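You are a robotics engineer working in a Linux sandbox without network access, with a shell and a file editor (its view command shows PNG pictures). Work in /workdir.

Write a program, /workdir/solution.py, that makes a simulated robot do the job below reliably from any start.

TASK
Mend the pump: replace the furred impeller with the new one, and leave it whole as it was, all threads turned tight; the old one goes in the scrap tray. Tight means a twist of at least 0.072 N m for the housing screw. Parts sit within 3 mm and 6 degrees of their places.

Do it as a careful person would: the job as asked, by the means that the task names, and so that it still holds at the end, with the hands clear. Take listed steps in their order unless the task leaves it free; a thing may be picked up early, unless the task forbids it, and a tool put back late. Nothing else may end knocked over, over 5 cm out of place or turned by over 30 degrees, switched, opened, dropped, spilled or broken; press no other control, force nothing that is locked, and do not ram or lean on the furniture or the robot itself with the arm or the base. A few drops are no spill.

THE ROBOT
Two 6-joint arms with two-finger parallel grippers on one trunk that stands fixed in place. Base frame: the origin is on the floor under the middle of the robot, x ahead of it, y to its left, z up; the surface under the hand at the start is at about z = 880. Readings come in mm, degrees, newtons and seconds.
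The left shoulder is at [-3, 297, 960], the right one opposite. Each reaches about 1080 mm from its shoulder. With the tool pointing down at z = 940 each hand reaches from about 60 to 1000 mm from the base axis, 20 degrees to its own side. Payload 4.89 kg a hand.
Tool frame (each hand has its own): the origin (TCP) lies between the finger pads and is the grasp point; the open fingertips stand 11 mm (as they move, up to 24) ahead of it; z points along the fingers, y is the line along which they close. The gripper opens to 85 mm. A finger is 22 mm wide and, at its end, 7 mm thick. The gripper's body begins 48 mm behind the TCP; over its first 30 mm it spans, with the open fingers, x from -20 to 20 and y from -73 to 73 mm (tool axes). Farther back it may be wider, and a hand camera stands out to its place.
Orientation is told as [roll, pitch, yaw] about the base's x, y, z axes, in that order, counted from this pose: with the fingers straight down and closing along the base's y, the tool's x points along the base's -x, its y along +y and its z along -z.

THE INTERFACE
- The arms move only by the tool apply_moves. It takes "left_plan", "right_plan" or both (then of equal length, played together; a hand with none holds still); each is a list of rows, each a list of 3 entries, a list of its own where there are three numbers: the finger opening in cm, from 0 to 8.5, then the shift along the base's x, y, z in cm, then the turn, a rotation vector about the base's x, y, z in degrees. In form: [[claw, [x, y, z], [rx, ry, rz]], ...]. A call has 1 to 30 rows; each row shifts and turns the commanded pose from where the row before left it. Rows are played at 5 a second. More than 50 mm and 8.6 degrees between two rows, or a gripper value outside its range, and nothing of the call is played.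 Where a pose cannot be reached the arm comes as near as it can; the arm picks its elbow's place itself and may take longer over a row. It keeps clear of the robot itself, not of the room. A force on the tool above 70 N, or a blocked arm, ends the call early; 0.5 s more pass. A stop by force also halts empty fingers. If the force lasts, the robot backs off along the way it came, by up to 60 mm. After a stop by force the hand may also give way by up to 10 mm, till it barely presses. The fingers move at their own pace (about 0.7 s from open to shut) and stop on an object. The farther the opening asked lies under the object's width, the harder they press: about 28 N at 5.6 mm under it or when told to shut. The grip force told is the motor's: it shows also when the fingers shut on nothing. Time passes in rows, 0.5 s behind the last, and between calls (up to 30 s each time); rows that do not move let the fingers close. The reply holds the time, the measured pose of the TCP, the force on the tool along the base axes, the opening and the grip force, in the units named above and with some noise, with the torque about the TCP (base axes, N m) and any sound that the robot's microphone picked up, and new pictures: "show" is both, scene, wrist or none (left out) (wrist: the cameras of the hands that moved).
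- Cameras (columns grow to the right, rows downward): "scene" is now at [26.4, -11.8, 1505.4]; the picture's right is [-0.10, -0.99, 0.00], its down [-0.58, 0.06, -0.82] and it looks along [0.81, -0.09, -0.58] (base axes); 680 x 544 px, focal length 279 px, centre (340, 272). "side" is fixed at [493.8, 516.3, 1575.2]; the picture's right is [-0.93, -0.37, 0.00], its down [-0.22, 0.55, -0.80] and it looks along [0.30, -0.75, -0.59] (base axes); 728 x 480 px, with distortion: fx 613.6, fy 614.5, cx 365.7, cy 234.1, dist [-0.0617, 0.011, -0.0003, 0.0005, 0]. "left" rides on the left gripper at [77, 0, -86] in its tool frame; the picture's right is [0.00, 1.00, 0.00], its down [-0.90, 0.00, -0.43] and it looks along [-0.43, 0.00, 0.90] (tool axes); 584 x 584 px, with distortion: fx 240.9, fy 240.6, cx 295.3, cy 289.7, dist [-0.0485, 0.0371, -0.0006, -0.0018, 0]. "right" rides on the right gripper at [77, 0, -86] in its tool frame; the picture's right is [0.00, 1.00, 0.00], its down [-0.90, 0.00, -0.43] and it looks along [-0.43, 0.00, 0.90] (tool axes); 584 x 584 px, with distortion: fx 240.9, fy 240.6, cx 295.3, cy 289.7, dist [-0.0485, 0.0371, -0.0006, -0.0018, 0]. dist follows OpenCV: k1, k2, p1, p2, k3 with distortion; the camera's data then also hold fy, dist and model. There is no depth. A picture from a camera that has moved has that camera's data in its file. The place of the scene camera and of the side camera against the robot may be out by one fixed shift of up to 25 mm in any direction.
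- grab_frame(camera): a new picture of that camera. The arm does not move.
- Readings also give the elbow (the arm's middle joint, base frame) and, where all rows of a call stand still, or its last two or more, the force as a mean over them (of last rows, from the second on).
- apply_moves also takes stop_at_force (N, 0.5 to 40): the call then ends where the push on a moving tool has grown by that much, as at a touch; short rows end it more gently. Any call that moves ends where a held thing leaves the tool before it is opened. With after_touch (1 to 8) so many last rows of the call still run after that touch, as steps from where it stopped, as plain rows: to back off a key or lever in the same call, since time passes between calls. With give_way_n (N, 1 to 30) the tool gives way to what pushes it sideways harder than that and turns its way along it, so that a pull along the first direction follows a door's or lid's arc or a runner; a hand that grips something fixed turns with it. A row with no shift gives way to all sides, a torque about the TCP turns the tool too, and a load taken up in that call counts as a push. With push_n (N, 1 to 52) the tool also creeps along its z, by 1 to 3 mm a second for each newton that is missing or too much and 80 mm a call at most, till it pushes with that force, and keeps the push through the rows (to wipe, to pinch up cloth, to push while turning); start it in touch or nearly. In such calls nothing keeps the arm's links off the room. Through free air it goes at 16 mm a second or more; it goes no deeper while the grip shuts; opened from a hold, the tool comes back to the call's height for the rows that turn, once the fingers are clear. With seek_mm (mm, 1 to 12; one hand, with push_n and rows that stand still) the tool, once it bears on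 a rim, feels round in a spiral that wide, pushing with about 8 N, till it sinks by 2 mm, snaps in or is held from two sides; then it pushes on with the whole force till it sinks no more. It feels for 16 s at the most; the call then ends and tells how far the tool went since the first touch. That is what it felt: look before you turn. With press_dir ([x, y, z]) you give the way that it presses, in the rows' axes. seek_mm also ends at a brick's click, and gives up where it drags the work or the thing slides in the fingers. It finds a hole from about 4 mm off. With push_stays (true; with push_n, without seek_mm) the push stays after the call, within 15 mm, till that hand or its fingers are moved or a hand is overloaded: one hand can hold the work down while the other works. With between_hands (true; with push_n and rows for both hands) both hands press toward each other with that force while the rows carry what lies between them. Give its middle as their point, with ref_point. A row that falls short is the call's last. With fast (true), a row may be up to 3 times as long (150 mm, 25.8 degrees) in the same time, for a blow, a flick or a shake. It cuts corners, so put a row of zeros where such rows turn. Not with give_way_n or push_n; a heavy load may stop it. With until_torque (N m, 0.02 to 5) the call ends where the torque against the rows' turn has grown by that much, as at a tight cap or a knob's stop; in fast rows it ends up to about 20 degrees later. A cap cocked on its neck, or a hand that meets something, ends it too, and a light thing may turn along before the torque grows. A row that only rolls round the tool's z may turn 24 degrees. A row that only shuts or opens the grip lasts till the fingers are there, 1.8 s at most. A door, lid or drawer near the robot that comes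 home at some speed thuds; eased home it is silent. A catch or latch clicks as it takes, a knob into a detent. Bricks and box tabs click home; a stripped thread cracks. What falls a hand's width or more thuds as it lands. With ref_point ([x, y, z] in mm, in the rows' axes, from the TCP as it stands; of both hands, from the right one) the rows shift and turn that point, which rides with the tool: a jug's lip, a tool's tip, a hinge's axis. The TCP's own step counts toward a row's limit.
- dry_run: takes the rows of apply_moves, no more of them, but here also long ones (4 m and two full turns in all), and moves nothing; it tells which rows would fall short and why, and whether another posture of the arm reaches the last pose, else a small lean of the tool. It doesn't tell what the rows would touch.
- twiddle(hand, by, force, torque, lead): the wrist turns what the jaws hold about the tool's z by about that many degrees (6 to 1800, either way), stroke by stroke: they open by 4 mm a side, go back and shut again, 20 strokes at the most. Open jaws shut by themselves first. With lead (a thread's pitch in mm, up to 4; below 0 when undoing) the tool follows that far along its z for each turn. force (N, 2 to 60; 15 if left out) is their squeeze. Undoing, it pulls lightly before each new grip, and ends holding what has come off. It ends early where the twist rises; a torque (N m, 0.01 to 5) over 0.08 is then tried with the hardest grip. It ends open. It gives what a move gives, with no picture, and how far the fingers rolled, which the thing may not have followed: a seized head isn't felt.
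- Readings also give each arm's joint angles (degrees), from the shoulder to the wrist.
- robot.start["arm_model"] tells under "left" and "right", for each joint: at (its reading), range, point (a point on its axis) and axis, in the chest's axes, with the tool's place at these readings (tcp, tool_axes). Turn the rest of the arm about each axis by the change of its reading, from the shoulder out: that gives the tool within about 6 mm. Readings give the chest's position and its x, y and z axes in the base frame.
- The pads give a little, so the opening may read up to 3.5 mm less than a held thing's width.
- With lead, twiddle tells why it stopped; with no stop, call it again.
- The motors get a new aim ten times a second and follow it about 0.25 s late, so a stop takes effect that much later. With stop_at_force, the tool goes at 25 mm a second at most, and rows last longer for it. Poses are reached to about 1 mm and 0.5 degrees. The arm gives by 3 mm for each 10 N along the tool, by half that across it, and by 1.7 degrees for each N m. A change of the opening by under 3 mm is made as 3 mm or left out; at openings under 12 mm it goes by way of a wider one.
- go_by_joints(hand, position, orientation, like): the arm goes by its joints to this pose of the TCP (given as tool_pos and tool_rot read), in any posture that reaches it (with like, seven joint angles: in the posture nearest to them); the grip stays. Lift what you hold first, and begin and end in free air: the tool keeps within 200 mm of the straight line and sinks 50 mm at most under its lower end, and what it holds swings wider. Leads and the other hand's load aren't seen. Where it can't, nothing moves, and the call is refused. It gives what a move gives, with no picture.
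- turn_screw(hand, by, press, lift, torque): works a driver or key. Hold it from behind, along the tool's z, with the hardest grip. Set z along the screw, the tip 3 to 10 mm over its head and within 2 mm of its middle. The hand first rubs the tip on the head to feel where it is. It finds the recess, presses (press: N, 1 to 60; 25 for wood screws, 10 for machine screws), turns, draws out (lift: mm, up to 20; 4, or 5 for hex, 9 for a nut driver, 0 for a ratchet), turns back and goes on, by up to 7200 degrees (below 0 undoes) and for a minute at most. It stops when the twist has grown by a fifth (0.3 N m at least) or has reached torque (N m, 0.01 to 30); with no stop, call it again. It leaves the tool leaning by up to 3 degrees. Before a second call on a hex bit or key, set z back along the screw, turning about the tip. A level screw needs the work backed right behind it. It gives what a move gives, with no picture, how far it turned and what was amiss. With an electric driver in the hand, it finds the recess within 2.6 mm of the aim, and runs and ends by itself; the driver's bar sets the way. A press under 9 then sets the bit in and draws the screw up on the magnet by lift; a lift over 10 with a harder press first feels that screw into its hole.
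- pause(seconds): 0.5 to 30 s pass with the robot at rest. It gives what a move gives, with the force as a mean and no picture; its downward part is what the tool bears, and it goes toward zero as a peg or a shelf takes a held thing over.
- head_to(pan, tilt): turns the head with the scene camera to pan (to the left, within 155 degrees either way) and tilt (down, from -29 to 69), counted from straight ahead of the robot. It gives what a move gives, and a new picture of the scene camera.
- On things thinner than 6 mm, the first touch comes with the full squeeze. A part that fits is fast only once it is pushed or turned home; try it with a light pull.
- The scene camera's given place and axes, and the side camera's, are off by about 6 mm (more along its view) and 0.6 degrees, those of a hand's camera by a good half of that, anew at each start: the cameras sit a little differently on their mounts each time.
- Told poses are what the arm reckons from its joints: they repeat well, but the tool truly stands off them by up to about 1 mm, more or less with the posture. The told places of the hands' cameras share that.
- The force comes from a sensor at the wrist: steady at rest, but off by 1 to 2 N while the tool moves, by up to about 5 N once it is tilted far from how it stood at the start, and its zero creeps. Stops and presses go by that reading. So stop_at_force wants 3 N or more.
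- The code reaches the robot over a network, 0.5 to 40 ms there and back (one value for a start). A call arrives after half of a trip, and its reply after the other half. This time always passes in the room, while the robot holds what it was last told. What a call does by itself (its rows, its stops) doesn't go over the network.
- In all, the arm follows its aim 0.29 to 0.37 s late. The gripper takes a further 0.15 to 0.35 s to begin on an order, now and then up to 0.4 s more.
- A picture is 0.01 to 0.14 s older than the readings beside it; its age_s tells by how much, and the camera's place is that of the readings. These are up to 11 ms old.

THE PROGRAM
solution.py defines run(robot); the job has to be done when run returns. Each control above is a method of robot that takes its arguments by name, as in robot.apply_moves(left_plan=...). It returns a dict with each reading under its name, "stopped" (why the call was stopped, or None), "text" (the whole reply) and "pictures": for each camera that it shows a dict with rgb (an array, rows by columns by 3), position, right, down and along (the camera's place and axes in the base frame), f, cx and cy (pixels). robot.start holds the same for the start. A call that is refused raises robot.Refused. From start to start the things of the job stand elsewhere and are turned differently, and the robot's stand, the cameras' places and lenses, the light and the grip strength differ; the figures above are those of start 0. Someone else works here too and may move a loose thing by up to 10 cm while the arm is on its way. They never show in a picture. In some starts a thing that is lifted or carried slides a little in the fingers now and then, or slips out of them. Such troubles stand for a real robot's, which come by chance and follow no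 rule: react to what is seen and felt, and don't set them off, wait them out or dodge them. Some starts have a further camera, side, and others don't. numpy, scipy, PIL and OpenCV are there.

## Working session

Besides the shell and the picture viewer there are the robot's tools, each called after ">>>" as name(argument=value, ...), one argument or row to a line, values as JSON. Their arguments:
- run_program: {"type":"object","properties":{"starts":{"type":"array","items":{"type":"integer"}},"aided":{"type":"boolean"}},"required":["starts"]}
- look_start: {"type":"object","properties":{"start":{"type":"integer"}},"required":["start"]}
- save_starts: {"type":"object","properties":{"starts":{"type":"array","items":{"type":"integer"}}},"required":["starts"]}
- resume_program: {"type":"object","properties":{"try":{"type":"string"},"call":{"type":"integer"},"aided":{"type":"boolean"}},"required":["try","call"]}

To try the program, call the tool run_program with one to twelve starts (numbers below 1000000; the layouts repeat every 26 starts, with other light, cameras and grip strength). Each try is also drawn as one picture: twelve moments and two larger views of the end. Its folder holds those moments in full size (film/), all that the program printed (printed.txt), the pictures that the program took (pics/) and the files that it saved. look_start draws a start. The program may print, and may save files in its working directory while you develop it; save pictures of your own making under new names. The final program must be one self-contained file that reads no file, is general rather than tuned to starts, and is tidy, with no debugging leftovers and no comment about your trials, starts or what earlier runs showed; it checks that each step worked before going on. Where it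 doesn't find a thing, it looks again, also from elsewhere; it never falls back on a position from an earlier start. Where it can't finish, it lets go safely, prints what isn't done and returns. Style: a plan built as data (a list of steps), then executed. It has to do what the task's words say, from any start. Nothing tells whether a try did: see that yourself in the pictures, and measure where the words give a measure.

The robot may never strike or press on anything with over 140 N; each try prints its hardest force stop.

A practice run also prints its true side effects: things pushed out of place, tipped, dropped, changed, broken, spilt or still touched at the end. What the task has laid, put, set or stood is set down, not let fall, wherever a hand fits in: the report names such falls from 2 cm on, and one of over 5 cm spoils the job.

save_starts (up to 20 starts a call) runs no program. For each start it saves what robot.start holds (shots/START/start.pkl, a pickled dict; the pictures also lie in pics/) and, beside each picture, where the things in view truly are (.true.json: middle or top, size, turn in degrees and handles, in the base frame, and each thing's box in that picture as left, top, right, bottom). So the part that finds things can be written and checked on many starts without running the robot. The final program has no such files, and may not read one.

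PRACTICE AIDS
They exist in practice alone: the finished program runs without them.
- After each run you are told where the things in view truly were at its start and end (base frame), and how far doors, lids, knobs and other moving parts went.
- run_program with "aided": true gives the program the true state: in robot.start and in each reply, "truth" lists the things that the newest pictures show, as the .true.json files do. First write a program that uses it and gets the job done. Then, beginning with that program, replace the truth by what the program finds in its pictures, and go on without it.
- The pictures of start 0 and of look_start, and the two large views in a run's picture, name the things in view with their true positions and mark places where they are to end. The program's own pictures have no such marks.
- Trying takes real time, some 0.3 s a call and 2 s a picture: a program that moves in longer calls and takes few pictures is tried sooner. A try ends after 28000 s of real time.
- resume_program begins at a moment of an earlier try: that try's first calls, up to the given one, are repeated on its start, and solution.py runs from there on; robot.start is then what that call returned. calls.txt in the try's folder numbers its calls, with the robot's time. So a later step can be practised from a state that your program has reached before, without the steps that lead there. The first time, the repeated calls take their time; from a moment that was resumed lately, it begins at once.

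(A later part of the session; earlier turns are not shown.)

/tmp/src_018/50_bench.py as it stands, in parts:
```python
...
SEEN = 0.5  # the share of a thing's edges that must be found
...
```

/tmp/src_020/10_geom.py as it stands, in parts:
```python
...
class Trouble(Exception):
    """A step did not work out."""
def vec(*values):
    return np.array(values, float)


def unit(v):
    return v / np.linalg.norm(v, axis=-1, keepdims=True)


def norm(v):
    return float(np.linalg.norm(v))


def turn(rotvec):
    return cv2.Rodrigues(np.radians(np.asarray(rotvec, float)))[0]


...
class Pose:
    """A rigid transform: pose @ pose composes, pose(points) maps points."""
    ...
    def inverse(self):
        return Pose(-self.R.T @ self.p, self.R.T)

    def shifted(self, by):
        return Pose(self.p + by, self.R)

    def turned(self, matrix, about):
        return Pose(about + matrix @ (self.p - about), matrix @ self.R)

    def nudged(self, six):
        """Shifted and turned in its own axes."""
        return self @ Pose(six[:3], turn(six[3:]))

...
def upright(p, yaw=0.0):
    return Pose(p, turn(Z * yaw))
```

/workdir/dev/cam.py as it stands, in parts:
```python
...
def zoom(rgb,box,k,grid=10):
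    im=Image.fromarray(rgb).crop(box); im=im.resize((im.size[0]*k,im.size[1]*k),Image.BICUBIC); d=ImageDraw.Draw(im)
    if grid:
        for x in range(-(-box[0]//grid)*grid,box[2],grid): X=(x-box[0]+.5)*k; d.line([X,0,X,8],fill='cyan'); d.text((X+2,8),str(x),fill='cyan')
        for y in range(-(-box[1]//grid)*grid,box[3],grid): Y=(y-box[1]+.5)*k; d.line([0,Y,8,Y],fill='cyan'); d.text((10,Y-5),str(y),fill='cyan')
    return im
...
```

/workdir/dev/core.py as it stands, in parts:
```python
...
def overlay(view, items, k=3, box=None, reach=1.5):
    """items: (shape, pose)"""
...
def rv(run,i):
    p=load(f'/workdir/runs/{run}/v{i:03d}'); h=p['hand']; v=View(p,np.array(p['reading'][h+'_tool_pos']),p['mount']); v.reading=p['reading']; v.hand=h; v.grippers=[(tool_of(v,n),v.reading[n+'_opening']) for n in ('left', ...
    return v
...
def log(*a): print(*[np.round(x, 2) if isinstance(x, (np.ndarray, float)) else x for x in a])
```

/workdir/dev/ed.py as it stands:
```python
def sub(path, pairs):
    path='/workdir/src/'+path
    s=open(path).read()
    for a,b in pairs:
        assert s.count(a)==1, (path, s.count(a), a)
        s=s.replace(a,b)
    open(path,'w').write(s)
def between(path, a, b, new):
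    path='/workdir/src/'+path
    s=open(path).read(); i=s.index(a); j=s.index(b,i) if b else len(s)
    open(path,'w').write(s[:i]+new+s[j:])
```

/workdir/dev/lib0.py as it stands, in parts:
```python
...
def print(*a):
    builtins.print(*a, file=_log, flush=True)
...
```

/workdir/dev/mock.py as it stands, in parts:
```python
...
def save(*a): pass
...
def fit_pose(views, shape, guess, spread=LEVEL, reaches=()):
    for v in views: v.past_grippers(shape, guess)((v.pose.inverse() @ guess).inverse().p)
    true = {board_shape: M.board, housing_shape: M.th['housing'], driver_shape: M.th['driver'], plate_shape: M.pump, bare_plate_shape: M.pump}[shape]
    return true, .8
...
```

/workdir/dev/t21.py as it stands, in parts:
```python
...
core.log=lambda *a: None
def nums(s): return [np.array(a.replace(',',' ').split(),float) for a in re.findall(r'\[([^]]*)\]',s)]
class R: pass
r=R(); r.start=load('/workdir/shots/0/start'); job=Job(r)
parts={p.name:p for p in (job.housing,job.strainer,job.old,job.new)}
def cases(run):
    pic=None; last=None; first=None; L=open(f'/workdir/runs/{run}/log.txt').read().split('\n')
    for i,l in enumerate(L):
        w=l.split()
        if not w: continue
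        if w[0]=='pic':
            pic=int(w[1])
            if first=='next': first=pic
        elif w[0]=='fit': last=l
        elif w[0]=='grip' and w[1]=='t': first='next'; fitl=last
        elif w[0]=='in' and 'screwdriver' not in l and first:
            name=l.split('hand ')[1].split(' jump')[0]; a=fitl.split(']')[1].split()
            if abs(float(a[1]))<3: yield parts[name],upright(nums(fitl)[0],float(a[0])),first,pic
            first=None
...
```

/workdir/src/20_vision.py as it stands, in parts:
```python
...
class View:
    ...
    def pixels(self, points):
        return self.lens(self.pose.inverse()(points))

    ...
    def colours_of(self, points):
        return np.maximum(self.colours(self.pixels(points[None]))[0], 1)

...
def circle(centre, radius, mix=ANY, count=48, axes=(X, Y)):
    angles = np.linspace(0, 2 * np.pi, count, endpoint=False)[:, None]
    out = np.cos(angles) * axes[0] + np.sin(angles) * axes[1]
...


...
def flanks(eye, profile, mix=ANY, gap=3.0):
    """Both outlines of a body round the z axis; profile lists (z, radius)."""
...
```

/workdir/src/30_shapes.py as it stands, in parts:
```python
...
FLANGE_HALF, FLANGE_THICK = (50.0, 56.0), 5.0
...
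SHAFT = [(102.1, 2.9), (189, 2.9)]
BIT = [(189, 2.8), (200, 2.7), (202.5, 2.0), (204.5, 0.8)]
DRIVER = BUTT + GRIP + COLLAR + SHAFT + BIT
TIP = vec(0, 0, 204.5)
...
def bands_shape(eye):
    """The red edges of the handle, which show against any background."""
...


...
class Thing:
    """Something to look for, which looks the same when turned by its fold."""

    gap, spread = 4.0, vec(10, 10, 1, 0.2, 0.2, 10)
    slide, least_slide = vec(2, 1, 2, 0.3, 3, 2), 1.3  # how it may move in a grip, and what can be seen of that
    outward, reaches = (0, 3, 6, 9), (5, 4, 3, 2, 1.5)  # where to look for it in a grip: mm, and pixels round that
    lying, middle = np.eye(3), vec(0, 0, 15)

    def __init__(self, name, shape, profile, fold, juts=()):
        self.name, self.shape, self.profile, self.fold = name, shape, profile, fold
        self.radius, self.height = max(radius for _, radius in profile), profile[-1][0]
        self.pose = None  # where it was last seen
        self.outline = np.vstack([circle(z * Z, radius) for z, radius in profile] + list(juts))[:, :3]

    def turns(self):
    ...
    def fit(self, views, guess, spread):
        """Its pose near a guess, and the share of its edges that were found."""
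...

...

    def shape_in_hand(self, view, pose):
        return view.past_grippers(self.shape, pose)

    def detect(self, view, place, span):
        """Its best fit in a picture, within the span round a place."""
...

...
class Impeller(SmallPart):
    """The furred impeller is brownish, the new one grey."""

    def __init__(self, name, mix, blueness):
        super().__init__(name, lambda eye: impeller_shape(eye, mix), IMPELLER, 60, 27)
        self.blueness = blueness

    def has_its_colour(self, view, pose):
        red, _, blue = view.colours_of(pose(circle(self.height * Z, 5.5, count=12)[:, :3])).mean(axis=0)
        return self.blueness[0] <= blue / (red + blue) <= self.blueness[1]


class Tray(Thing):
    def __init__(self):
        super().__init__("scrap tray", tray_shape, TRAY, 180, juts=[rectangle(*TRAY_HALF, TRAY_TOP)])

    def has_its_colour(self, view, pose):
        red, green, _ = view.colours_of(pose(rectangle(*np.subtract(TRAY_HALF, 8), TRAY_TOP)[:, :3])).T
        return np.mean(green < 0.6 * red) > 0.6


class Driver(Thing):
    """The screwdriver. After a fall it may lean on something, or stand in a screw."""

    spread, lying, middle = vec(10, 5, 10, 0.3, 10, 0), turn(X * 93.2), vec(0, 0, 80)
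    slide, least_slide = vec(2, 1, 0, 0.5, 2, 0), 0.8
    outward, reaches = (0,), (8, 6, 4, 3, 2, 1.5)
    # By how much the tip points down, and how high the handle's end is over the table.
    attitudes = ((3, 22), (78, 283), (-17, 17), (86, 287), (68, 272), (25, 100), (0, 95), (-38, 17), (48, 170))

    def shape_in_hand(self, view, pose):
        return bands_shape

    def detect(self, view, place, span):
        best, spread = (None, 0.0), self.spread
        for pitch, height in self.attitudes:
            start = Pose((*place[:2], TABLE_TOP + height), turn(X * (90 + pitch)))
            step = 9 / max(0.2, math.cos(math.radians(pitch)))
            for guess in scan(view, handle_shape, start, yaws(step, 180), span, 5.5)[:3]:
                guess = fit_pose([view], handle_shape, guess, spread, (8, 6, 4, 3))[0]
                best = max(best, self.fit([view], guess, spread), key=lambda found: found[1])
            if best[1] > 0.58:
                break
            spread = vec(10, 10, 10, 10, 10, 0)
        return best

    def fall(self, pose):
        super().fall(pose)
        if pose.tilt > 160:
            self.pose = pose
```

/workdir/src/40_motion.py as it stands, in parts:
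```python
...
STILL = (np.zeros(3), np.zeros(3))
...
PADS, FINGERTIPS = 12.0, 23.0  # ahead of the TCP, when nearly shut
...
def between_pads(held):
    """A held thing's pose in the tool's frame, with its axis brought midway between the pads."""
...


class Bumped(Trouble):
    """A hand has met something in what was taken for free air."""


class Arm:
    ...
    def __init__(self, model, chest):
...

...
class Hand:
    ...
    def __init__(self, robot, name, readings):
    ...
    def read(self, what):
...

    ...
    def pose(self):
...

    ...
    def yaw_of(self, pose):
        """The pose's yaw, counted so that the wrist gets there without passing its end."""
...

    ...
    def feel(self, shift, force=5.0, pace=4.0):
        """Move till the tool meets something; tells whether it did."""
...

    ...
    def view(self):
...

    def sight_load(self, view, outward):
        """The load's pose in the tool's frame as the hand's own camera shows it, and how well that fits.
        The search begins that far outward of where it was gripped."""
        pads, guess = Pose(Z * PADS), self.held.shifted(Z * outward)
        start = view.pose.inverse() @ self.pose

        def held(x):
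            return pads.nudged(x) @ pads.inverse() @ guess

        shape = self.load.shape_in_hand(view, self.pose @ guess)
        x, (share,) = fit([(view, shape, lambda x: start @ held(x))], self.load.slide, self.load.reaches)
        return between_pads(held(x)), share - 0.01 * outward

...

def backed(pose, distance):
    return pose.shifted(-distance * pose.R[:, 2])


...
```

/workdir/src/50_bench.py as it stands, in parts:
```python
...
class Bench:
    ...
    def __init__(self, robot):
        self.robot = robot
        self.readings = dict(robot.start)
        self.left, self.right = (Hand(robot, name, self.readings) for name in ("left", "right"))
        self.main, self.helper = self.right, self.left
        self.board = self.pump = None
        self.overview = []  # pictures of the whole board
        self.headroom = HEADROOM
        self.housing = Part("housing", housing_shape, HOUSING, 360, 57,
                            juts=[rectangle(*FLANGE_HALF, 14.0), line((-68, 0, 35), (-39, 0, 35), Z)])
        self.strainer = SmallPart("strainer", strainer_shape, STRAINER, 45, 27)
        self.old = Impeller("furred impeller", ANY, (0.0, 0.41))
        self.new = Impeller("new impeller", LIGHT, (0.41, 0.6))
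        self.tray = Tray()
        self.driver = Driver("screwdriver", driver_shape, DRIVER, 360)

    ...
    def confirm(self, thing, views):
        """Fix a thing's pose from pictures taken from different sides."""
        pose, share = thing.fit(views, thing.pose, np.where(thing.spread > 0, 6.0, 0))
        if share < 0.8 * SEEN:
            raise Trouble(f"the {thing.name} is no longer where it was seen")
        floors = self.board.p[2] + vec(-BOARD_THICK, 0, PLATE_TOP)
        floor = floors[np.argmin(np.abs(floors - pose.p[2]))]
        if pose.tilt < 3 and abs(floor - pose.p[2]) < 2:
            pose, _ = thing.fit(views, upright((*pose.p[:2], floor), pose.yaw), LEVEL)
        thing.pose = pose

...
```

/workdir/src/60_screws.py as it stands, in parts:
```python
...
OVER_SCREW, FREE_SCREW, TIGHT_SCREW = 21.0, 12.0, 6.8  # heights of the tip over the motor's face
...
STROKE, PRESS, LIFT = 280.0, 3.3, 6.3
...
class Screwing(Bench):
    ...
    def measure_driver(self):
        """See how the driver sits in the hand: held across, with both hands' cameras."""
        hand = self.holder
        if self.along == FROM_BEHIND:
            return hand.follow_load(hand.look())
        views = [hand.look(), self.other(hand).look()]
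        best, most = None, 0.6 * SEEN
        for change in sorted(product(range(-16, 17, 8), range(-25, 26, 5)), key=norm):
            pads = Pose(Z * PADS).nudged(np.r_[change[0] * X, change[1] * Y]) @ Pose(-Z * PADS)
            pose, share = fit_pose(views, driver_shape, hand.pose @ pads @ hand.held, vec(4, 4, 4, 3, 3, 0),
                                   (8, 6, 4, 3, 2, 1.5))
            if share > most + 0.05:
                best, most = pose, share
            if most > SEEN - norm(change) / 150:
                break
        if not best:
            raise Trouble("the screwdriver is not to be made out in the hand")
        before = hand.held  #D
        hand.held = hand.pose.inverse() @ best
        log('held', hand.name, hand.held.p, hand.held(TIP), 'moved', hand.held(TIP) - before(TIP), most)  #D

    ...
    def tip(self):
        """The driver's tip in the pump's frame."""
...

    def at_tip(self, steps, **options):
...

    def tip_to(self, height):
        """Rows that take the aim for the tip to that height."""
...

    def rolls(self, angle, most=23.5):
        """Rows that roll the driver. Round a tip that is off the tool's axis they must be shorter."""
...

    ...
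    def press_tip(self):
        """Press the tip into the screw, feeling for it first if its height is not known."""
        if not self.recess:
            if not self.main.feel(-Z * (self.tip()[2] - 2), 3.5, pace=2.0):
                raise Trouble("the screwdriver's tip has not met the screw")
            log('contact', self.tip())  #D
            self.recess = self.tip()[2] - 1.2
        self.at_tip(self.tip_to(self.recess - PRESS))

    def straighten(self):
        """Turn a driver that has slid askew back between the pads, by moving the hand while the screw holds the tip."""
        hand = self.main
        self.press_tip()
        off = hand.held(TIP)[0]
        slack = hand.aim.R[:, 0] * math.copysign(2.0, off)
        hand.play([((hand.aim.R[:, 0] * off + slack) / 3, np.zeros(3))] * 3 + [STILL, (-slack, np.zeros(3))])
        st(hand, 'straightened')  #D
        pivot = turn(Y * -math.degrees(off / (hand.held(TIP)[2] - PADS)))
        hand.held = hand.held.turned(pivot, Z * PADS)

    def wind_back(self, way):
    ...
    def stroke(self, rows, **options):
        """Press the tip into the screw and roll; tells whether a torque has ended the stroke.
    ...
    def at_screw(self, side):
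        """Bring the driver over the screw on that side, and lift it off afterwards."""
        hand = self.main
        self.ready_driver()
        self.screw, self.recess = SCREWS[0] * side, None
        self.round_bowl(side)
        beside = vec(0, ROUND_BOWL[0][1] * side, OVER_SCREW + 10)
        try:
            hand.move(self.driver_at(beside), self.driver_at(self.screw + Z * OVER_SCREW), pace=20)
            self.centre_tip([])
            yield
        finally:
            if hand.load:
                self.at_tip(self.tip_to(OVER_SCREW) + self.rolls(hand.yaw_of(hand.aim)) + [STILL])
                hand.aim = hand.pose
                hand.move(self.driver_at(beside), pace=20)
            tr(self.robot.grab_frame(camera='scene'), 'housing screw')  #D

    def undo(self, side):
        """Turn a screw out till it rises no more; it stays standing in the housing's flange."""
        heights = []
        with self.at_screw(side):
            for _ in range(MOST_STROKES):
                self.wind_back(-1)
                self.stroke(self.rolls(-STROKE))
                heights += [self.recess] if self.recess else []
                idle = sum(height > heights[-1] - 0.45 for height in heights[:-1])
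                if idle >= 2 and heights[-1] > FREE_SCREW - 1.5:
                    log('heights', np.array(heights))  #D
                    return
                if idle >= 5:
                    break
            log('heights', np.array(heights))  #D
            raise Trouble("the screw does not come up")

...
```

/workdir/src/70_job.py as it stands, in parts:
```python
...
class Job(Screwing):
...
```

View /tmp/o.png

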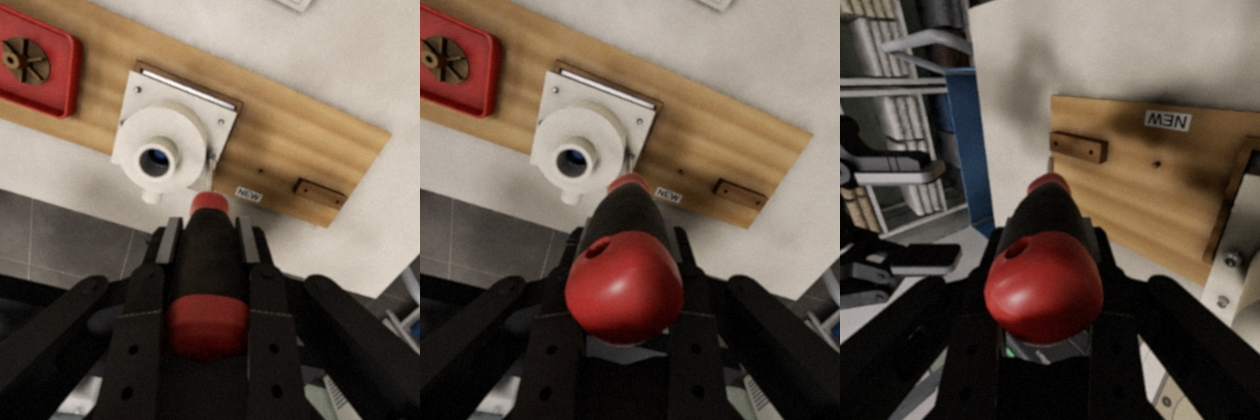

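```bash
cd /workdir && for s in 105 107; do echo "== $s"; grep -B7 -A16 -m1 "TROUBLE the screwdriver has slipped" runs/035_start$s/log.txt | grep -vE "T (pump|housing|strainer|new|furred|drain|scrap|washed|ticket)" | tr -s ' ' | cut -c1-170; grep -B7 -m1 "TROUBLE the left hand has not" runs/035_start$s/log.txt | tr -s ' ' | cut -c1-170; done
```

```text
== 105
 in hand screwdriver jump 0.27 [-0.27 0. 0. ] [-0.05 0. 0. ] -0.0 pad 0.6 0.61
 pump [-0.05 0.26 0. ] -0.3 0.92 tip [ 1.59 -0. 155.2 ]
 STOP left 693.6 stopped in row 8 (left hand): the force on the tool changed by as much as was asked; the commanded pose now lies on the row's line, as far along as th
contact [ 0.8 -49. 12.8]
 STOP left 698.4 stopped in row 12 (left hand): the held thing left the tool; the commanded pose is now the measured one
TROUBLE the screwdriver has slipped out of the left hand t 698.4
 T cross screwdriver [782.0, 9.0, 1067.0] -61.0 101 [964.0, 1171.0]
STEP undo the first screw t 708.3
 pic 76 right
grip t 731.0 right [754.9, -2.3, 1079.0] [-107.1, -71.5, 140.9] F [1.0, -3.4, -2.8] T [0.25, -0.48, 0.53] op 27.5 32.2 J 92.7 -15.9 
 pic 78 right
 pic 79 left
held right [-86.01 0.03 14.04] [118.49 0.04 13.65] moved [-0.01 0.04 0.12] 0.6
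closing 87.83
 STOP left 751.2 stopped in row 6 (left hand): the force on the tool changed by as much as was asked; the commanded pose now lies on the row's line, as far along as th
grip t 753.9 left [775.4, -78.7, 1057.2] [-45.1, -1.3, -1.4] F [-0.8, 0.7, -1.4] T [-0.16, -0.09, 0.08] op 37.1 29.4 J 56.1 18.5 
TROUBLE the left hand has not got hold t 753.9
== 107
 in hand screwdriver jump 0.35 [ 0.06 0. -0. ] [ 0.35 0. -0.01] 0.0 pad -4.25 0.67
 pump [-0.37 0.21 0. ] 0.64 0.88 tip [ -0.2 -0. 155.18]
 STOP left 1190.7 stopped in row 7 (left hand): the force on the tool changed by as much as was asked; the commanded pose now lies on the row's line, as far along as th
contact [ 0.88 47.28 12.7 ]
 STOP left 1194.8 stopped in row 12 (left hand): the held thing left the tool; the commanded pose is now the measured one
TROUBLE the screwdriver has slipped out of the left hand t 1194.8
 T cross screwdriver [754.0, 153.0, 1066.0] -127.0 98 [961.0, 1170.0]
STEP undo the second screw t 1204.6
 pic 132 left
 fit screwdriver [ 743.07 131.73 1165.98] 102.7 178.1 share 0.19 colour 1.0
taken [-85.79 0. 5.14] [118.71 -0. 6.71]
 pic 137 right
 pic 138 left
held right [-85.96 -0.09 5.86] [118.54 -0.05 6.3 ] moved [-0.16 -0.05 -0.41] 0.6
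closing -150.1
 STOP left 1272.0 stopped in row 6 (left hand): the force on the tool changed by as much as was asked; the commanded pose now lies on the row's line, as far along as th
grip t 1274.3 left [724.5, -29.5, 1059.2] [-25.5, -37.4, -51.4] F [-1.3, -0.7, -1.6] T [-0.2, -0.17, 0.02] op 36.5 30.9 J 72.4 -43.2 
TROUBLE the left hand has not got hold t 1274.3
```

```bash
cd /workdir && for s in 109 110; do echo "== $s"; awk '/TROUBLE/{n++} n>=1 && n<3' runs/035_start$s/log.txt | awk '/TROUBLE the (new|screwdriver has slipped)/{f=1} f' | grep -vE "T (pump|housing|strainer|furred|drain|scrap|washed|ticket)" | tr -s ' ' | cut -c1-130 | head -22; done;  awk '/TROUBLE the screwdriver has slipped/{f=1} f' runs/035_start110/log.txt | awk '/TROUBLE/{n++} n<2' | grep -vE "T (pump|housing|strainer|furred|drain|scrap|washed|ticket|new)" | tr -s ' ' | cut -c1-130 | awk '!/share 0.[0-2]/' | head -20
```

```text
== 109
TROUBLE the new impeller has slipped out of the left hand t 509.2
 T new impeller [727.0, -134.0, 903.0] 27.0 0 [890.0, 917.0]
 T cross screwdriver [853.0, -145.0, 905.0] -91.0 22 [884.0, 926.0]
STEP fit the new impeller t 513.8
 pic 55 left
 pic 56 left
plate [794.84 29.44 955.89] 0.24 0.75
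 pic 57 left
 fit new impeller [ 718.35 -132.11 885.01] 3.6 5.5 share 0.18 colour 1.0
 fit new impeller [ 727.02 -135.91 885.35] -3.4 0.9 share 0.85 colour 1.0
 fit new impeller [ 745.1 -142.29 885.38] -21.0 18.2 share 0.26 colour 1.0
 fit new impeller [816.14 -62.24 885.15] -16.8 23.8 share 0.15 colour 0.0
 fit new impeller [ 703.06 -152.49 885.26] -0.2 16.6 share 0.19 colour 1.0
 fit new impeller [ 747.94 -114.95 885.16] 15.8 21.0 share 0.19 colour 1.0
grip for new impeller 0 0 8.0
 pic 58 left
 fit new impeller [ 726.37 -134.19 889.84] -3.6 0.3 share 0.69 colour 0.0
TROUBLE the new impeller is no longer where it was seen t 533.7
 T new impeller [727.0, -134.0, 903.0] 27.0 0 [890.0, 917.0]
 T cross screwdriver [853.0, -145.0, 905.0] -91.0 22 [884.0, 926.0]
 T hand vacuum [815.0, -164.0, 549.0] -90.0 1 [470.0, 629.0]
STEP fit the new impeller t 539.1
== 110
TROUBLE the screwdriver has slipped out of the right hand t 726.6
 T new impeller [796.0, -70.0, 969.0] -148.0 0 [956.0, 983.0]
 T cross screwdriver [817.0, -102.0, 1066.0] -161.0 81 [962.0, 1170.0]
STEP undo the second screw t 736.4
 pic 78 right
 fit screwdriver [ 796.26 -121.23 1174.22] 65.7 178.9 share 0.19 colour 1.0
 fit screwdriver [ 737.8 -152.24 899.66] -177.2 93.0 share 0.23 colour 1.0
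 fit screwdriver [737.38 -78.5 902.99] -177.9 93.0 share 0.23 colour 1.0
 fit screwdriver [ 876.11 -184.21 901.39] -1.7 93.0 share 0.13 colour 1.0
 fit screwdriver [ 857.16 -72.35 1151.79] -90.1 158.5 share 0.72 colour 1.0
 fit screwdriver [ 748.05 -179.97 1169.27] -94.4 170.9 share 0.2 colour 1.0
 fit screwdriver [ 883.85 -101.83 1162.73] -136.0 169.9 share 0.24 colour 1.0
 pic 79 right
 fit screwdriver [ 855.81 -70.3 1149.6 ] -90.0 158.3 share 0.59 colour 1.0
 fit screwdriver [878.33 -62.21 901.47] 176.9 93.0 share 0.3 colour 1.0
 fit screwdriver [887.07 31.47 896.25] -6.4 93.0 share 0.29 colour 1.0
 fit screwdriver [869.6 32.28 893.71] 6.0 93.0 share 0.3 colour 1.0
 fit screwdriver [ 852.77 -75.59 1152.32] -49.9 156.1 share 0.56 colour 1.0
 fit screwdriver [ 775.14 -157.69 1159.61] -135.9 171.2 share 0.23 colour 1.0
 fit screwdriver [ 900.36 -99.63 1160.64] -136.8 167.4 share 0.2 colour 1.0
 fit screwdriver [888.1 34.33 888.87] -7.1 88.0 share 0.31 colour 1.0
 fit screwdriver [879.41 -74.65 900.4 ] -176.1 74.5 share 0.3 colour 1.0
TROUBLE the screwdriver has slipped out of the right hand t 726.6
 T cross screwdriver [817.0, -102.0, 1066.0] -161.0 81 [962.0, 1170.0]
STEP undo the second screw t 736.4
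 pic 78 right
 fit screwdriver [ 857.16 -72.35 1151.79] -90.1 158.5 share 0.72 colour 1.0
 pic 79 right
 fit screwdriver [ 855.81 -70.3 1149.6 ] -90.0 158.3 share 0.59 colour 1.0
 fit screwdriver [878.33 -62.21 901.47] 176.9 93.0 share 0.3 colour 1.0
 fit screwdriver [869.6 32.28 893.71] 6.0 93.0 share 0.3 colour 1.0
 fit screwdriver [ 852.77 -75.59 1152.32] -49.9 156.1 share 0.56 colour 1.0
 fit screwdriver [888.1 34.33 888.87] -7.1 88.0 share 0.31 colour 1.0
 fit screwdriver [879.41 -74.65 900.4 ] -176.1 74.5 share 0.3 colour 1.0
 fit screwdriver [872.48 36.94 884.59] 4.6 89.0 share 0.31 colour 1.0
 fit screwdriver [ 852.78 -75.59 1152.3 ] -86.7 156.1 share 0.57 colour 1.0
 fit screwdriver [ 852.85 -75.41 1152.17] -58.2 156.0 share 0.57 colour 1.0
 fit screwdriver [ 846.74 -84.73 1146.04] -178.1 170.8 share 0.57 colour 1.0
 fit screwdriver [941.94 -16.26 979.81] 157.2 117.5 share 0.3 colour 1.0
 fit screwdriver [ 859.54 -127.65 974.19] -178.0 85.7 share 0.3 colour 1.0
 fit screwdriver [ 830.24 -87.49 1045.74] 158.2 140.8 share 0.35 colour 1.0
 fit screwdriver [ 907.5 -57.4 1047.84] 152.5 132.0 share 0.46 colour 1.0
```

```bash
cd /workdir && grep -B4 "TROUBLE the screwdriver is no longer" runs/035_start110/log.txt | tr -s ' ' | cut -c1-110 | head -12; grep -B1 "TROUBLE the new impeller is no longer" runs/035_start109/log.txt | grep fit| tr -s ' ' | cut -c1-110;  cd dev; N=$(grep -B4 -m1 "TROUBLE the screwdriver is no longer" ../runs/035_start110/log.txt | grep pic | tail -1 | awk '{print $2}'); python3 - <<EOF
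from core import *
a=rv('035_start109',58); b=rv('035_start110',$N); c=rv('035_start110',$N-1)
P=upright(vec(726.37,-134.19,889.84)); px=a.pixels(P(Z*15)).astype(int)
print(a.colours_of(P(circle(27*Z,5.5,count=12)[:,:3])).round().T)
Image.fromarray(np.hstack([np.array(zoom(a.rgb,(px[0]-73,px[1]-73,px[0]+73,px[1]+73),4,0)),c.rgb,b.rgb])).save('/tmp/o.png')
EOF
```

```text
 fit screwdriver [ 907.5 -57.4 1047.84] 152.5 132.0 share 0.46 colour 1.0
 fit screwdriver [ 789.44 -94.58 1048.9 ] 169.3 138.3 share 0.3 colour 1.0
 pic 80 right
 fit screwdriver [ 853.16 -74.69 1151.65] -86.6 155.8 share 0.07 colour 1.0
TROUBLE the screwdriver is no longer where it was seen t 757.4
--
 fit screwdriver [ 771.13 -173.5 1170.17] -136.4 171.1 share 0.23 colour 1.0
 fit screwdriver [ 897.72 -102.2 1160.7 ] -136.8 167.5 share 0.21 colour 1.0
 pic 82 right
 fit screwdriver [ 854.51 -71.82 1150.02] -49.7 154.5 share 0.08 colour 1.0
TROUBLE the screwdriver is no longer where it was seen t 771.2
--
 fit new impeller [ 726.37 -134.19 889.84] -3.6 0.3 share 0.69 colour 0.0
 fit new impeller [ 726.28 -133.98 890.47] -3.6 0.2 share 0.69 colour 0.0
 fit new impeller [ 726.33 -134.19 889.86] -3.5 0.2 share 0.69 colour 0.0
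 fit new impeller [ 726.54 -134.23 889.88] -3.6 0.4 share 0.71 colour 0.0
[[157. 146. 140. 137. 139. 144. 142. 141. 139. 149. 159. 165.]
 [132. 122. 117. 113. 115. 120. 118. 117. 114. 125. 135. 141.]
 [109.  99.  95.  92.  93.  98.  95.  95.  93. 102. 112. 118.]]
```

View /tmp/o.png

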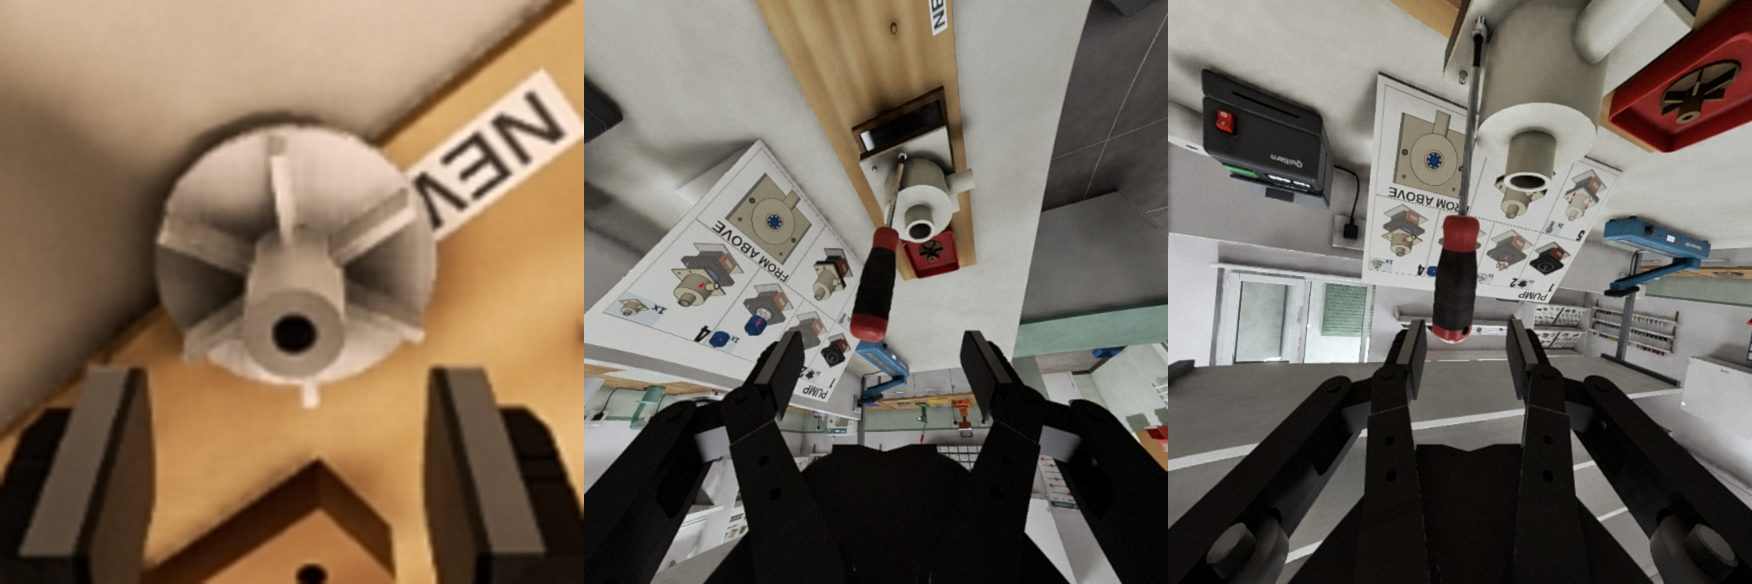

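```bash
cd /workdir/dev; cat > t29.py <<'EOF'
from core import *
import core,re,collections
core.log=lambda *a: None
def nums(s): return [np.array(a.replace(',',' ').split(),float) for a in re.findall(r'\[([^]]*)\]',s)]
out=collections.defaultdict(lambda: collections.defaultdict(list))
for run in sorted(glob.glob('/workdir/runs/035*')+glob.glob('/workdir/runs/020*')):
    run=os.path.basename(run); pic=None; n=0
    for l in open(f'/workdir/runs/{run}/log.txt'):
        w=l.split()
        if w and w[0]=='pic': pic=int(w[1])
        if w and w[0]=='fit' and 'impeller' in l and float(w[-3])>0.55 and pic>6:
            name=w[1]; p=nums(l)[0]; a=l.split(']')[1].split()
            if float(a[1])>3 or len(out[name][run])>7: continue
            v=rv(run,pic); P=upright(p); c=v.colours_of(P(circle(27*Z,5.5,count=12)[:,:3])).mean(0)
            tool,op=v.grippers[v.hand=='right']
            ref=v.colours_of(tool(np.array([(11,s*(op/2+4),z) for s in(-1,1) for z in (0,-6,-12)]))).mean(0)
            gw=np.median(v.smooth.reshape(-1,3),axis=0)
            b=lambda c:c[2]/(c[0]+c[2])
            out[name][run].append((b(c),b(c/ref),b(c/gw)))
for name,d in out.items():
    a=np.vstack([x for x in d.values() if len(x)]); print(name,len(a))
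    for k,t in enumerate(('raw','pads','median')): print('  ',t,np.percentile(a[:,k],[0,3,10,50,90,97,100]).round(3))
far,near=rv('035_start110',79),rv('035_start110',80)
class R: pass
D=Driver('d',driver_shape,DRIVER,360)
g,s=D.detect(far,vec(855,-70,1149),110); print(g.p,g.tilt,s)
for reaches in ((5,4,3,2,1.5),(12,9,7,5,4,3,2,1.5),(24,16,12,8,6,4,3,2,1.5)):
    p,s=fit_pose([far,near],driver_shape,g,vec(10,10,10,10,10,0),reaches); print(reaches,p.p.round(1),p(TIP).round(1),s)
for d in (-24,-16,-8,8,16):
    p,s=fit_pose([far,near],driver_shape,g.shifted(d*unit(g.p-far.pose.p)),vec(6,6,6,6,6,0)); print(d,p.p.round(1),p(TIP).round(1),s)
EOF
python3 t29.py
```

```text
furred 112
   raw [0.227 0.234 0.269 0.325 0.365 0.382 0.391]
   pads [0.279 0.299 0.318 0.373 0.41  0.423 0.44 ]
   median [0.319 0.349 0.374 0.411 0.434 0.446 0.452]
new 98
   raw [0.404 0.406 0.458 0.485 0.502 0.512 0.514]
   pads [0.503 0.509 0.513 0.533 0.556 0.563 0.587]
   median [0.528 0.53  0.54  0.583 0.616 0.629 0.639]
[ 848.05363382  -82.90952636 1147.89016305] 169.4635316766732 0.5897435897435898
(5, 4, 3, 2, 1.5) [ 848.4  -82.1 1147.3] [810.7 -84.3 946.3] 0.008130081300813009
(12, 9, 7, 5, 4, 3, 2, 1.5) [ 846.2  -89.4 1153.9] [809.9 -87.7 952.7] 0.020242914979757085
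(24, 16, 12, 8, 6, 4, 3, 2, 1.5) [ 847.2  -92.2 1163.5] [ 793.2 -112.5  967.3] 0.4
-24 [ 837.3 -101.6 1157.3] [ 802.2 -105.6  955.8] 0.17672413793103448
-16 [ 844.6  -94.9 1156.8] [803.9 -99.7 956.5] 0.11382113821138211
-8 [ 849.   -81.9 1151.2] [804.6 -98.2 952.2] 0.02834008097165992
8 [ 849.2  -80.2 1145.3] [811.  -82.9 944.4] 0.012195121951219513
16 [ 848.8  -79.6 1141.9] [816.4 -71.9 940.1] 0.02834008097165992
```

```bash
cd /workdir/dev; grep -E "pic|TROUBLE" ../runs/035_start110/log.txt | tail -16 | tr -s ' ' | cut -c1-20 | tr '\n' ' '; cat > t30.py <<'EOF'
from core import *
import core
core.log=lambda *a: None
D=Driver('d',driver_shape,DRIVER,360)
for a,b in ((79,80),(81,82),(83,84),(85,86)):
    far,near=rv('035_start110',a),rv('035_start110',b)
    g,s=D.detect(far,vec(855,-70,1149),110); print(a,g.p.round(1),g(TIP).round(1),round(s,2))
    for shape in (handle_shape,bands_shape,driver_shape):
        p,s=fit_pose([far,near],shape,g,vec(20,20,20,20,20,0),(24,18,14,10,8,6,4,3))
        p,s=D.fit([far,near],p,vec(6,6,6,6,6,0)); print('   ',shape.__name__,p.p.round(1),p(TIP).round(1),round(s,2))
EOF
python3 t30.py
```

```text
 pic 76 right  pic 77 right TROUBLE the screwdri  pic 78 right  pic 79 right  pic 80 right TROUBLE the screwdri  pic 81 right  pic 82 right TROUBLE the screwdri  pic 83 right  pic 84 right TROUBLE the screwdri  pic 85 right  pic 86 right TROUBLE the screwdri 79 [ 848.1  -82.9 1147.9] [810.7 -84.5 946.8] 0.59
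    handle_shape [ 844.2  -91.4 1164.1] [ 796.1 -118.9  967.2] 0.62
    bands_shape [ 844.2  -91.4 1164.1] [ 796.1 -118.9  967.2] 0.63
    driver_shape [ 847.1  -92.3 1163.5] [ 793.3 -112.4  967.2] 0.39
81 [ 853.7  -73.5 1151.1] [ 789.  -130.6  965.7] 0.63
    handle_shape [ 844.7  -90.8 1163.8] [ 796.  -119.   967.2] 0.66
    bands_shape [ 844.7  -90.8 1163.8] [ 796.  -119.   967.1] 0.65
    driver_shape [ 844.6  -90.8 1163.8] [ 796.  -119.   967.1] 0.65
83 [ 853.1  -74.6 1151.9] [ 788.8 -131.   966.2] 0.59
    handle_shape [ 844.6  -90.9 1163.7] [ 796.  -119.1  967.1] 0.65
    bands_shape [ 844.6  -90.9 1163.7] [ 796.  -119.1  967.1] 0.65
    driver_shape [ 844.6  -91.  1163.8] [ 796.  -119.1  967.1] 0.66
85 [ 853.7  -74.  1151.7] [ 791.8 -125.3  963.7] 0.67
    handle_shape [ 844.9  -90.7 1163.6] [ 796.1 -119.2  967.1] 0.68
    bands_shape [ 845.   -90.6 1163.6] [ 796.1 -119.2  967.1] 0.68
    driver_shape [ 844.9  -90.7 1163.6] [ 796.1 -119.2  967.1] 0.68
```

```bash
cd /workdir; for s in 100 102 103 104 106 107; do echo "== $s"; awk '/STEP off 0/{f=1} f' runs/035_start$s/log.txt | grep -E "^  stroke|^contact|^TROUBLE|STEP undo" | tr -d '[]' | awk '/^STEP/{printf "\n%s: ",$4} /^contact/{printf "c%.1f ",$4} /stroke/{printf "h%.1f q%.2f, ",$5,$9} /^TROUBLE/{printf "T "}' | head -7 | cut -c1-130; done; echo; echo contacts; for r in runs/035_start*; do awk '/STEP take off the housing/{exit} /^contact/' $r/log.txt | tr -d '[]' | awk '{printf "%.1f ",$4}'; echo -n "| "; done; echo; echo first-strokes; for r in runs/035_start*; do awk '/STEP take off the housing/{exit} /^  stroke/' $r/log.txt | tr -d '[]' | awk '{if($9<m)m=$9} END{printf "%.2f ",m}'; done; echo; awk '/STEP tighten the second/{f=1} f' runs/035_start101/log.txt | grep -E "^  stroke|^contact|^TROUBLE|twist" |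 tr -s ' ' | cut -c1-90 | tail -8
```

```text
== 100
T 
first: c13.6 h12.3 q-1.23, h12.6 q0.03, h12.6 q-0.01, 
second: c13.8 T 
second: c13.5 T 
second: c13.7 h13.1 q-0.59, h13.4 q0.01, h13.3 q-0.01, T 
first: c13.4 h12.9 q-1.43, T 
first: T 
== 102
T 
first: c13.2 h12.3 q-0.01, h12.1 q0.01, h12.0 q-0.01, 
second: c11.9 h12.6 q-0.39, h12.4 q-0.01, h12.5 q-0.02, T 
first: c13.9 h12.1 q-0.03, h12.2 q-0.01, h12.1 q-0.02, 
second: c12.2 h11.9 q-0.02, h15.0 q-0.01, h12.0 q0.00, c13.1 h11.9 q-0.01, T 
first: c12.9 h12.0 q0.01, h11.8 q0.00, h11.9 q-0.01, 
second: c13.9 h11.7 q-0.01, h11.9 q0.00, h11.7 q0.00, T 
== 103
T 
first: c13.1 h12.0 q0.01, h12.1 q-0.00, h12.0 q-0.00, 
second: c13.0 h11.9 q-0.02, h11.9 q0.00, h11.9 q0.01, T 
first: c12.9 h12.8 q-0.03, h13.1 q-0.00, h12.8 q0.01, 
second: c12.0 h12.0 q0.01, h11.9 q-0.01, h12.0 q0.00, T 
first: c13.0 h13.0 q-0.01, h13.1 q-0.00, h12.9 q0.02, 
second: c12.7 h12.6 q-1.29, T 
== 104
T 
first: c11.8 h11.6 q0.01, h11.6 q0.02, h12.5 q0.01, h12.5 q0.01, h12.5 q0.01, 
second: c12.3 h12.3 q-0.71, T 
second: c12.7 h11.6 q0.02, h11.7 q0.01, h11.4 q0.01, T 
first: c12.4 h12.7 q-0.14, T 
first: T 
first: T 
== 106
T 
first: c13.4 h13.0 q-0.86, h13.2 q-0.01, h13.1 q-0.03, 
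second: c13.9 h13.8 q-0.01, h13.7 q-0.02, h13.7 q-0.02, T 
first: c13.0 h12.0 q-0.01, h12.0 q-0.04, h11.9 q-0.04, 
second: c13.1 h12.7 q-0.04, h13.0 q-0.02, h12.9 q-0.05, T 
first: c12.0 h12.0 q-0.03, h12.1 q-0.04, h12.0 q-0.04, 
second: c14.8 h14.9 q-0.03, h11.8 q-0.02, c11.9 h12.2 q-0.02, h11.8 q-0.00, T 
== 107
T 
first: c11.9 h11.9 q-0.03, h11.9 q-0.02, h11.6 q-0.02, 
second: c12.8 h11.6 q-0.02, h11.6 q-0.03, h11.4 q-1.27, T T 
first: c12.7 h11.5 q-1.34, h11.6 q-0.02, h11.6 q-0.05, 
second: c12.7 T 
second: T 
second: T 

contacts
9.0 8.7 | 8.5 8.1 | 8.2 7.9 | 8.2 8.0 | 7.9 7.7 9.0 | 9.2 7.9 | 8.2 8.2 | 8.0 7.6 | 8.3 8.0 | 7.8 7.7 | 10.0 7.8 | 8.7 8.4 | 
first-strokes
-0.03 -0.03 -0.04 -0.03 -0.02 -0.02 -0.04 -0.04 -0.01 -0.02 -0.02 -0.02 
TROUBLE the screwdriver's tip has not met the screw t 979.9
contact [ 0.49 -47.66 4.87]
 stroke 1054.6 [ 0.87 -0.93 0.57] [-0.1 0.2 -1.3] 0.0 28.8
 twist 0.12 [ 0.79 -48.61 0.68] [-1.5 -0.2 4.7] 28.8
 twist 0.03 [ 0.97 -48.06 0.37] [-1.6 -0.2 4.6] 28.8
 twist -0.1 [ 1.06 -47.94 0.37] [-0.6 -0.5 4.3] 28.8
 twist -0.11 [ 0.94 -48.03 0.37] [-1.2 0.4 5. ] 28.8
 twist 0.16 [ 1.09 -48.04 0.37] [-1.4 1.4 4.5] 28.8
```

```bash
cd /workdir && python3 - <<'EOF'
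import sys; sys.path.insert(0,'dev')
from ed import *
sub('30_shapes.py',[
("""    outward, reaches = (0, 3, 6, 9), (5, 4, 3, 2, 1.5)  # where to look for it in a grip: mm, and pixels round that
""","""    # Where to look for it in a grip, the likely places first (across, outward, swivel), and in how many pixels round them.
    slips, reaches = [list(product([0], (0, 3, 6, 9), [0]))], (5, 4, 3, 2, 1.5)
"""),
("""    outward, reaches = (0,), (8, 6, 4, 3, 2, 1.5)
""","""    slips = [[(0, 0, 0)], list(product(range(-12, 13, 4), (0, 6, 12), range(-20, 21, 4)))]
    reaches = (8, 6, 4, 3, 2, 1.5)
"""),
("""        self.name, self.shape, self.profile, self.fold = name, shape, profile, fold
""","""        self.name, self.fold = name, fold
        self.shape = self.boldest = shape
"""),
("""        red, _, blue = view.colours_of(pose(circle(self.height * Z, 5.5, count=12)[:, :3])).mean(axis=0)
""","""        hub = view.colours_of(pose(circle(self.height * Z, 5.5, count=12)[:, :3])).mean(axis=0)
        red, _, blue = hub / np.maximum(np.median(view.rgb[::4, ::4], axis=(0, 1)), 1)
"""),
('''"""The furred impeller is brownish, the new one grey."""''','''"""The furred impeller is browner than the picture as a whole, the new one is not."""'''),
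("""    def shape_in_hand(self, view, pose):
        return bands_shape
""","""    def __init__(self):
        super().__init__("screwdriver", driver_shape, DRIVER, 360)
        self.boldest = handle_shape

    def shape_in_hand(self, view, pose):
        return bands_shape
"""),
])
sub('50_bench.py',[
("ANY, (0.0, 0.41))","ANY, (0.0, 0.495))"),("LIGHT, (0.41, 0.6))","LIGHT, (0.485, 0.72))"),
("""Driver("screwdriver", driver_shape, DRIVER, 360)""","Driver()"),
("""        pose, share = thing.fit(views, thing.pose, np.where(thing.spread > 0, 6.0, 0))
""","""        spread = np.where(thing.spread > 0, 6.0, 0)
        pose, share = thing.fit(views, thing.pose, spread)
        if share < 0.8 * SEEN:
            pose, _ = fit_pose(views, thing.boldest, thing.pose, 3 * spread, (24, 18, 14, 10, 8, 6, 4, 3))
            pose, share = thing.fit(views, pose, spread)
"""),
])
sub('40_motion.py',[
("""class Bumped(Trouble):""",'''def slid(held, across, outward, swivel):
    """A held thing's pose in the tool's frame after it has slid between the pads."""
    return Pose(vec(across, 0, PADS + outward), turn(Y * swivel)) @ Pose(-Z * PADS) @ held


class Bumped(Trouble):'''),
])
between('40_motion.py','    def sight_load(','\n\ndef backed','''    def sight_load(self, view, slip):
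        """The load's pose in the tool's frame as the hand's own camera shows it, and how well that fits."""
        pads, guess = Pose(Z * PADS), slid(self.held, *slip)
        start = view.pose.inverse() @ self.pose

        def held(x):
            return pads.nudged(x) @ pads.inverse() @ guess

        shape = self.load.shape_in_hand(view, self.pose @ guess)
        x, (share,) = fit([(view, shape, lambda x: start @ held(x))], self.load.slide, self.load.reaches)
        return between_pads(held(x)), share - 0.01 * slip[1]

    def follow_load(self, view):
        """Take note if a picture shows that the load has slid in the fingers."""
        load = self.load
        for slips in load.slips:
            seen, share = max((self.sight_load(view, slip) for slip in slips), key=lambda found: found[1])
            jump = np.linalg.norm(seen(load.outline) - self.held(load.outline), axis=1).max()
            log('      in hand', load.name, 'jump', jump, seen(Z * load.height) - self.held(Z * load.height), seen.p - self.held.p, (self.held.inverse() @ seen).yaw, 'pad', seen(Z * 61)[0], share)  #D
            if share > SEEN / 2:
                self.held = seen if jump > load.least_slide else self.held
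                return
        raise Trouble(f"the {load.name} has moved in the fingers")
''')
sub('60_screws.py',[
("""        for change in sorted(product(range(-16, 17, 8), range(-25, 26, 5)), key=norm):
            pads = Pose(Z * PADS).nudged(np.r_[change[0] * X, change[1] * Y]) @ Pose(-Z * PADS)
            pose, share = fit_pose(views, driver_shape, hand.pose @ pads @ hand.held, vec(4, 4, 4, 3, 3, 0),
                                   (8, 6, 4, 3, 2, 1.5))
""","""        for slip in sorted(product(range(-16, 17, 8), [0], range(-25, 26, 5)), key=norm):
            pose, share = fit_pose(views, driver_shape, hand.pose @ slid(hand.held, *slip), vec(4, 4, 4, 3, 3, 0),
                                   self.driver.reaches)
"""),
("SEEN - norm(change) / 150","SEEN - norm(slip) / 150"),
("""        pivot = turn(Y * -math.degrees(off / (hand.held(TIP)[2] - PADS)))
        hand.held = hand.held.turned(pivot, Z * PADS)
""","""        hand.held = slid(hand.held, 0, 0, -math.degrees(off / (hand.held(TIP)[2] - PADS)))
"""),
("""            if not self.main.feel(-Z * (self.tip()[2] - 2), 3.5, pace=2.0):
""","""            if not self.main.feel(-Z * (self.tip()[2] - 3), 3.5, pace=2.0) or self.tip()[2] < FLANGE_THICK + 1:
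"""),
("self.stroke(self.rolls(-STROKE))","self.stroke(self.rolls(-STROKE), until_torque=0.3)"),
("""                self.at_tip(self.tip_to(OVER_SCREW) + self.rolls(hand.yaw_of(hand.aim)) + [STILL])
""","""                clear = [(self.pump.R @ Y * side * 8, np.zeros(3))] * 2
                self.at_tip(self.tip_to(OVER_SCREW) + clear + self.rolls(hand.yaw_of(hand.aim)) + [STILL])
"""),
])
EOF
grep -n "\.profile" src/*.py dev/mock.py; cd dev; cat > t31.py <<'EOF'
from core import *
import core,time
core.log=lambda *a: print(*[np.round(x,1) if isinstance(x,np.ndarray) else round(x,2) if isinstance(x,float) else x for x in a])
class R: pass
r=R(); r.start=load('/workdir/shots/0/start'); ims=[]
for run,i in (('035_start111',76),('035_start102',210),('035_start103',174),('035_start108',80),('035_start100',140),('035_start104',0)):
    if not i:
        L=open(f'/workdir/runs/{run}/log.txt').read(); i=int(L[:L.index('TROUBLE the screwdriver has moved')].split('  pic ')[-1].split()[0])
    v=rv(run,i); job=Job(r); job.readings.update(v.reading); h=getattr(job,v.hand); h.load=job.driver; h.held=Pose(-Z*49.3)
    t=time.time()
    try: h.follow_load(v)
    except Trouble as e: print(e)
    print(run,round(time.time()-t,1))
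    ims.append(overlay(v,[(lambda e:np.vstack([bands_shape(e),flanks(e,SHAFT+BIT)]),h.pose@h.held)],1,(170,170,420,500)))
Image.fromarray(np.hstack(ims)).save('/tmp/o.png')
EOF
python3 t31.py
```

```text
      in hand screwdriver jump 1.17 [-1.  0. -0.] [1.2 0.  0. ] 0.0 pad 0.54 0.03
      in hand screwdriver jump 24.12 [-3.5 -0.  -1.4] [24.1  0.   0.5] -0.01 pad 15.85 0.41
035_start111 3.6Traceback (most recent call last):
  File "/workdir/dev/t31.py", line 14, in <module>
    ims.append(overlay(v,[(lambda e:np.vstack([bands_shape(e),flanks(e,SHAFT+BIT)]),h.pose@h.held)],1,(170,170,420,500)))
               ~~~~~~~^^^^^^^^^^^^^^^^^^^^^^^^^^^^^^^^^^^^^^^^^^^^^^^^^^^^^^^^^^^^^^^^^^^^^^^^^^^^^^^^^^^^^^^^^^^^^^^^^^
  File "/workdir/dev/core.py", line 10, in overlay
    seen=view.pose.inverse()@pose; s=view.past_grippers(shape,pose)(seen.inverse().p)
                                     ~~~~~~~~~~~~~~~~~~~~~~~~~~~~~~^^^^^^^^^^^^^^^^^^
  File "/workdir/src/20_vision.py", line 66, in visible
    samples = whole = shape(eye)
                      ~~~~~^^^^^
  File "/workdir/dev/t31.py", line 14, in <lambda>
    ims.append(overlay(v,[(lambda e:np.vstack([bands_shape(e),flanks(e,SHAFT+BIT)]),h.pose@h.held)],1,(170,170,420,500)))
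                                                              ~~~~~~^^^^^^^^^^^^^
  File "/workdir/src/20_vision.py", line 131, in flanks
    slope = (r1 - r0) / (z1 - z0)
            ~~~~~~~~~~^~~~~~~~~~~
ZeroDivisionError: float division by zero
```

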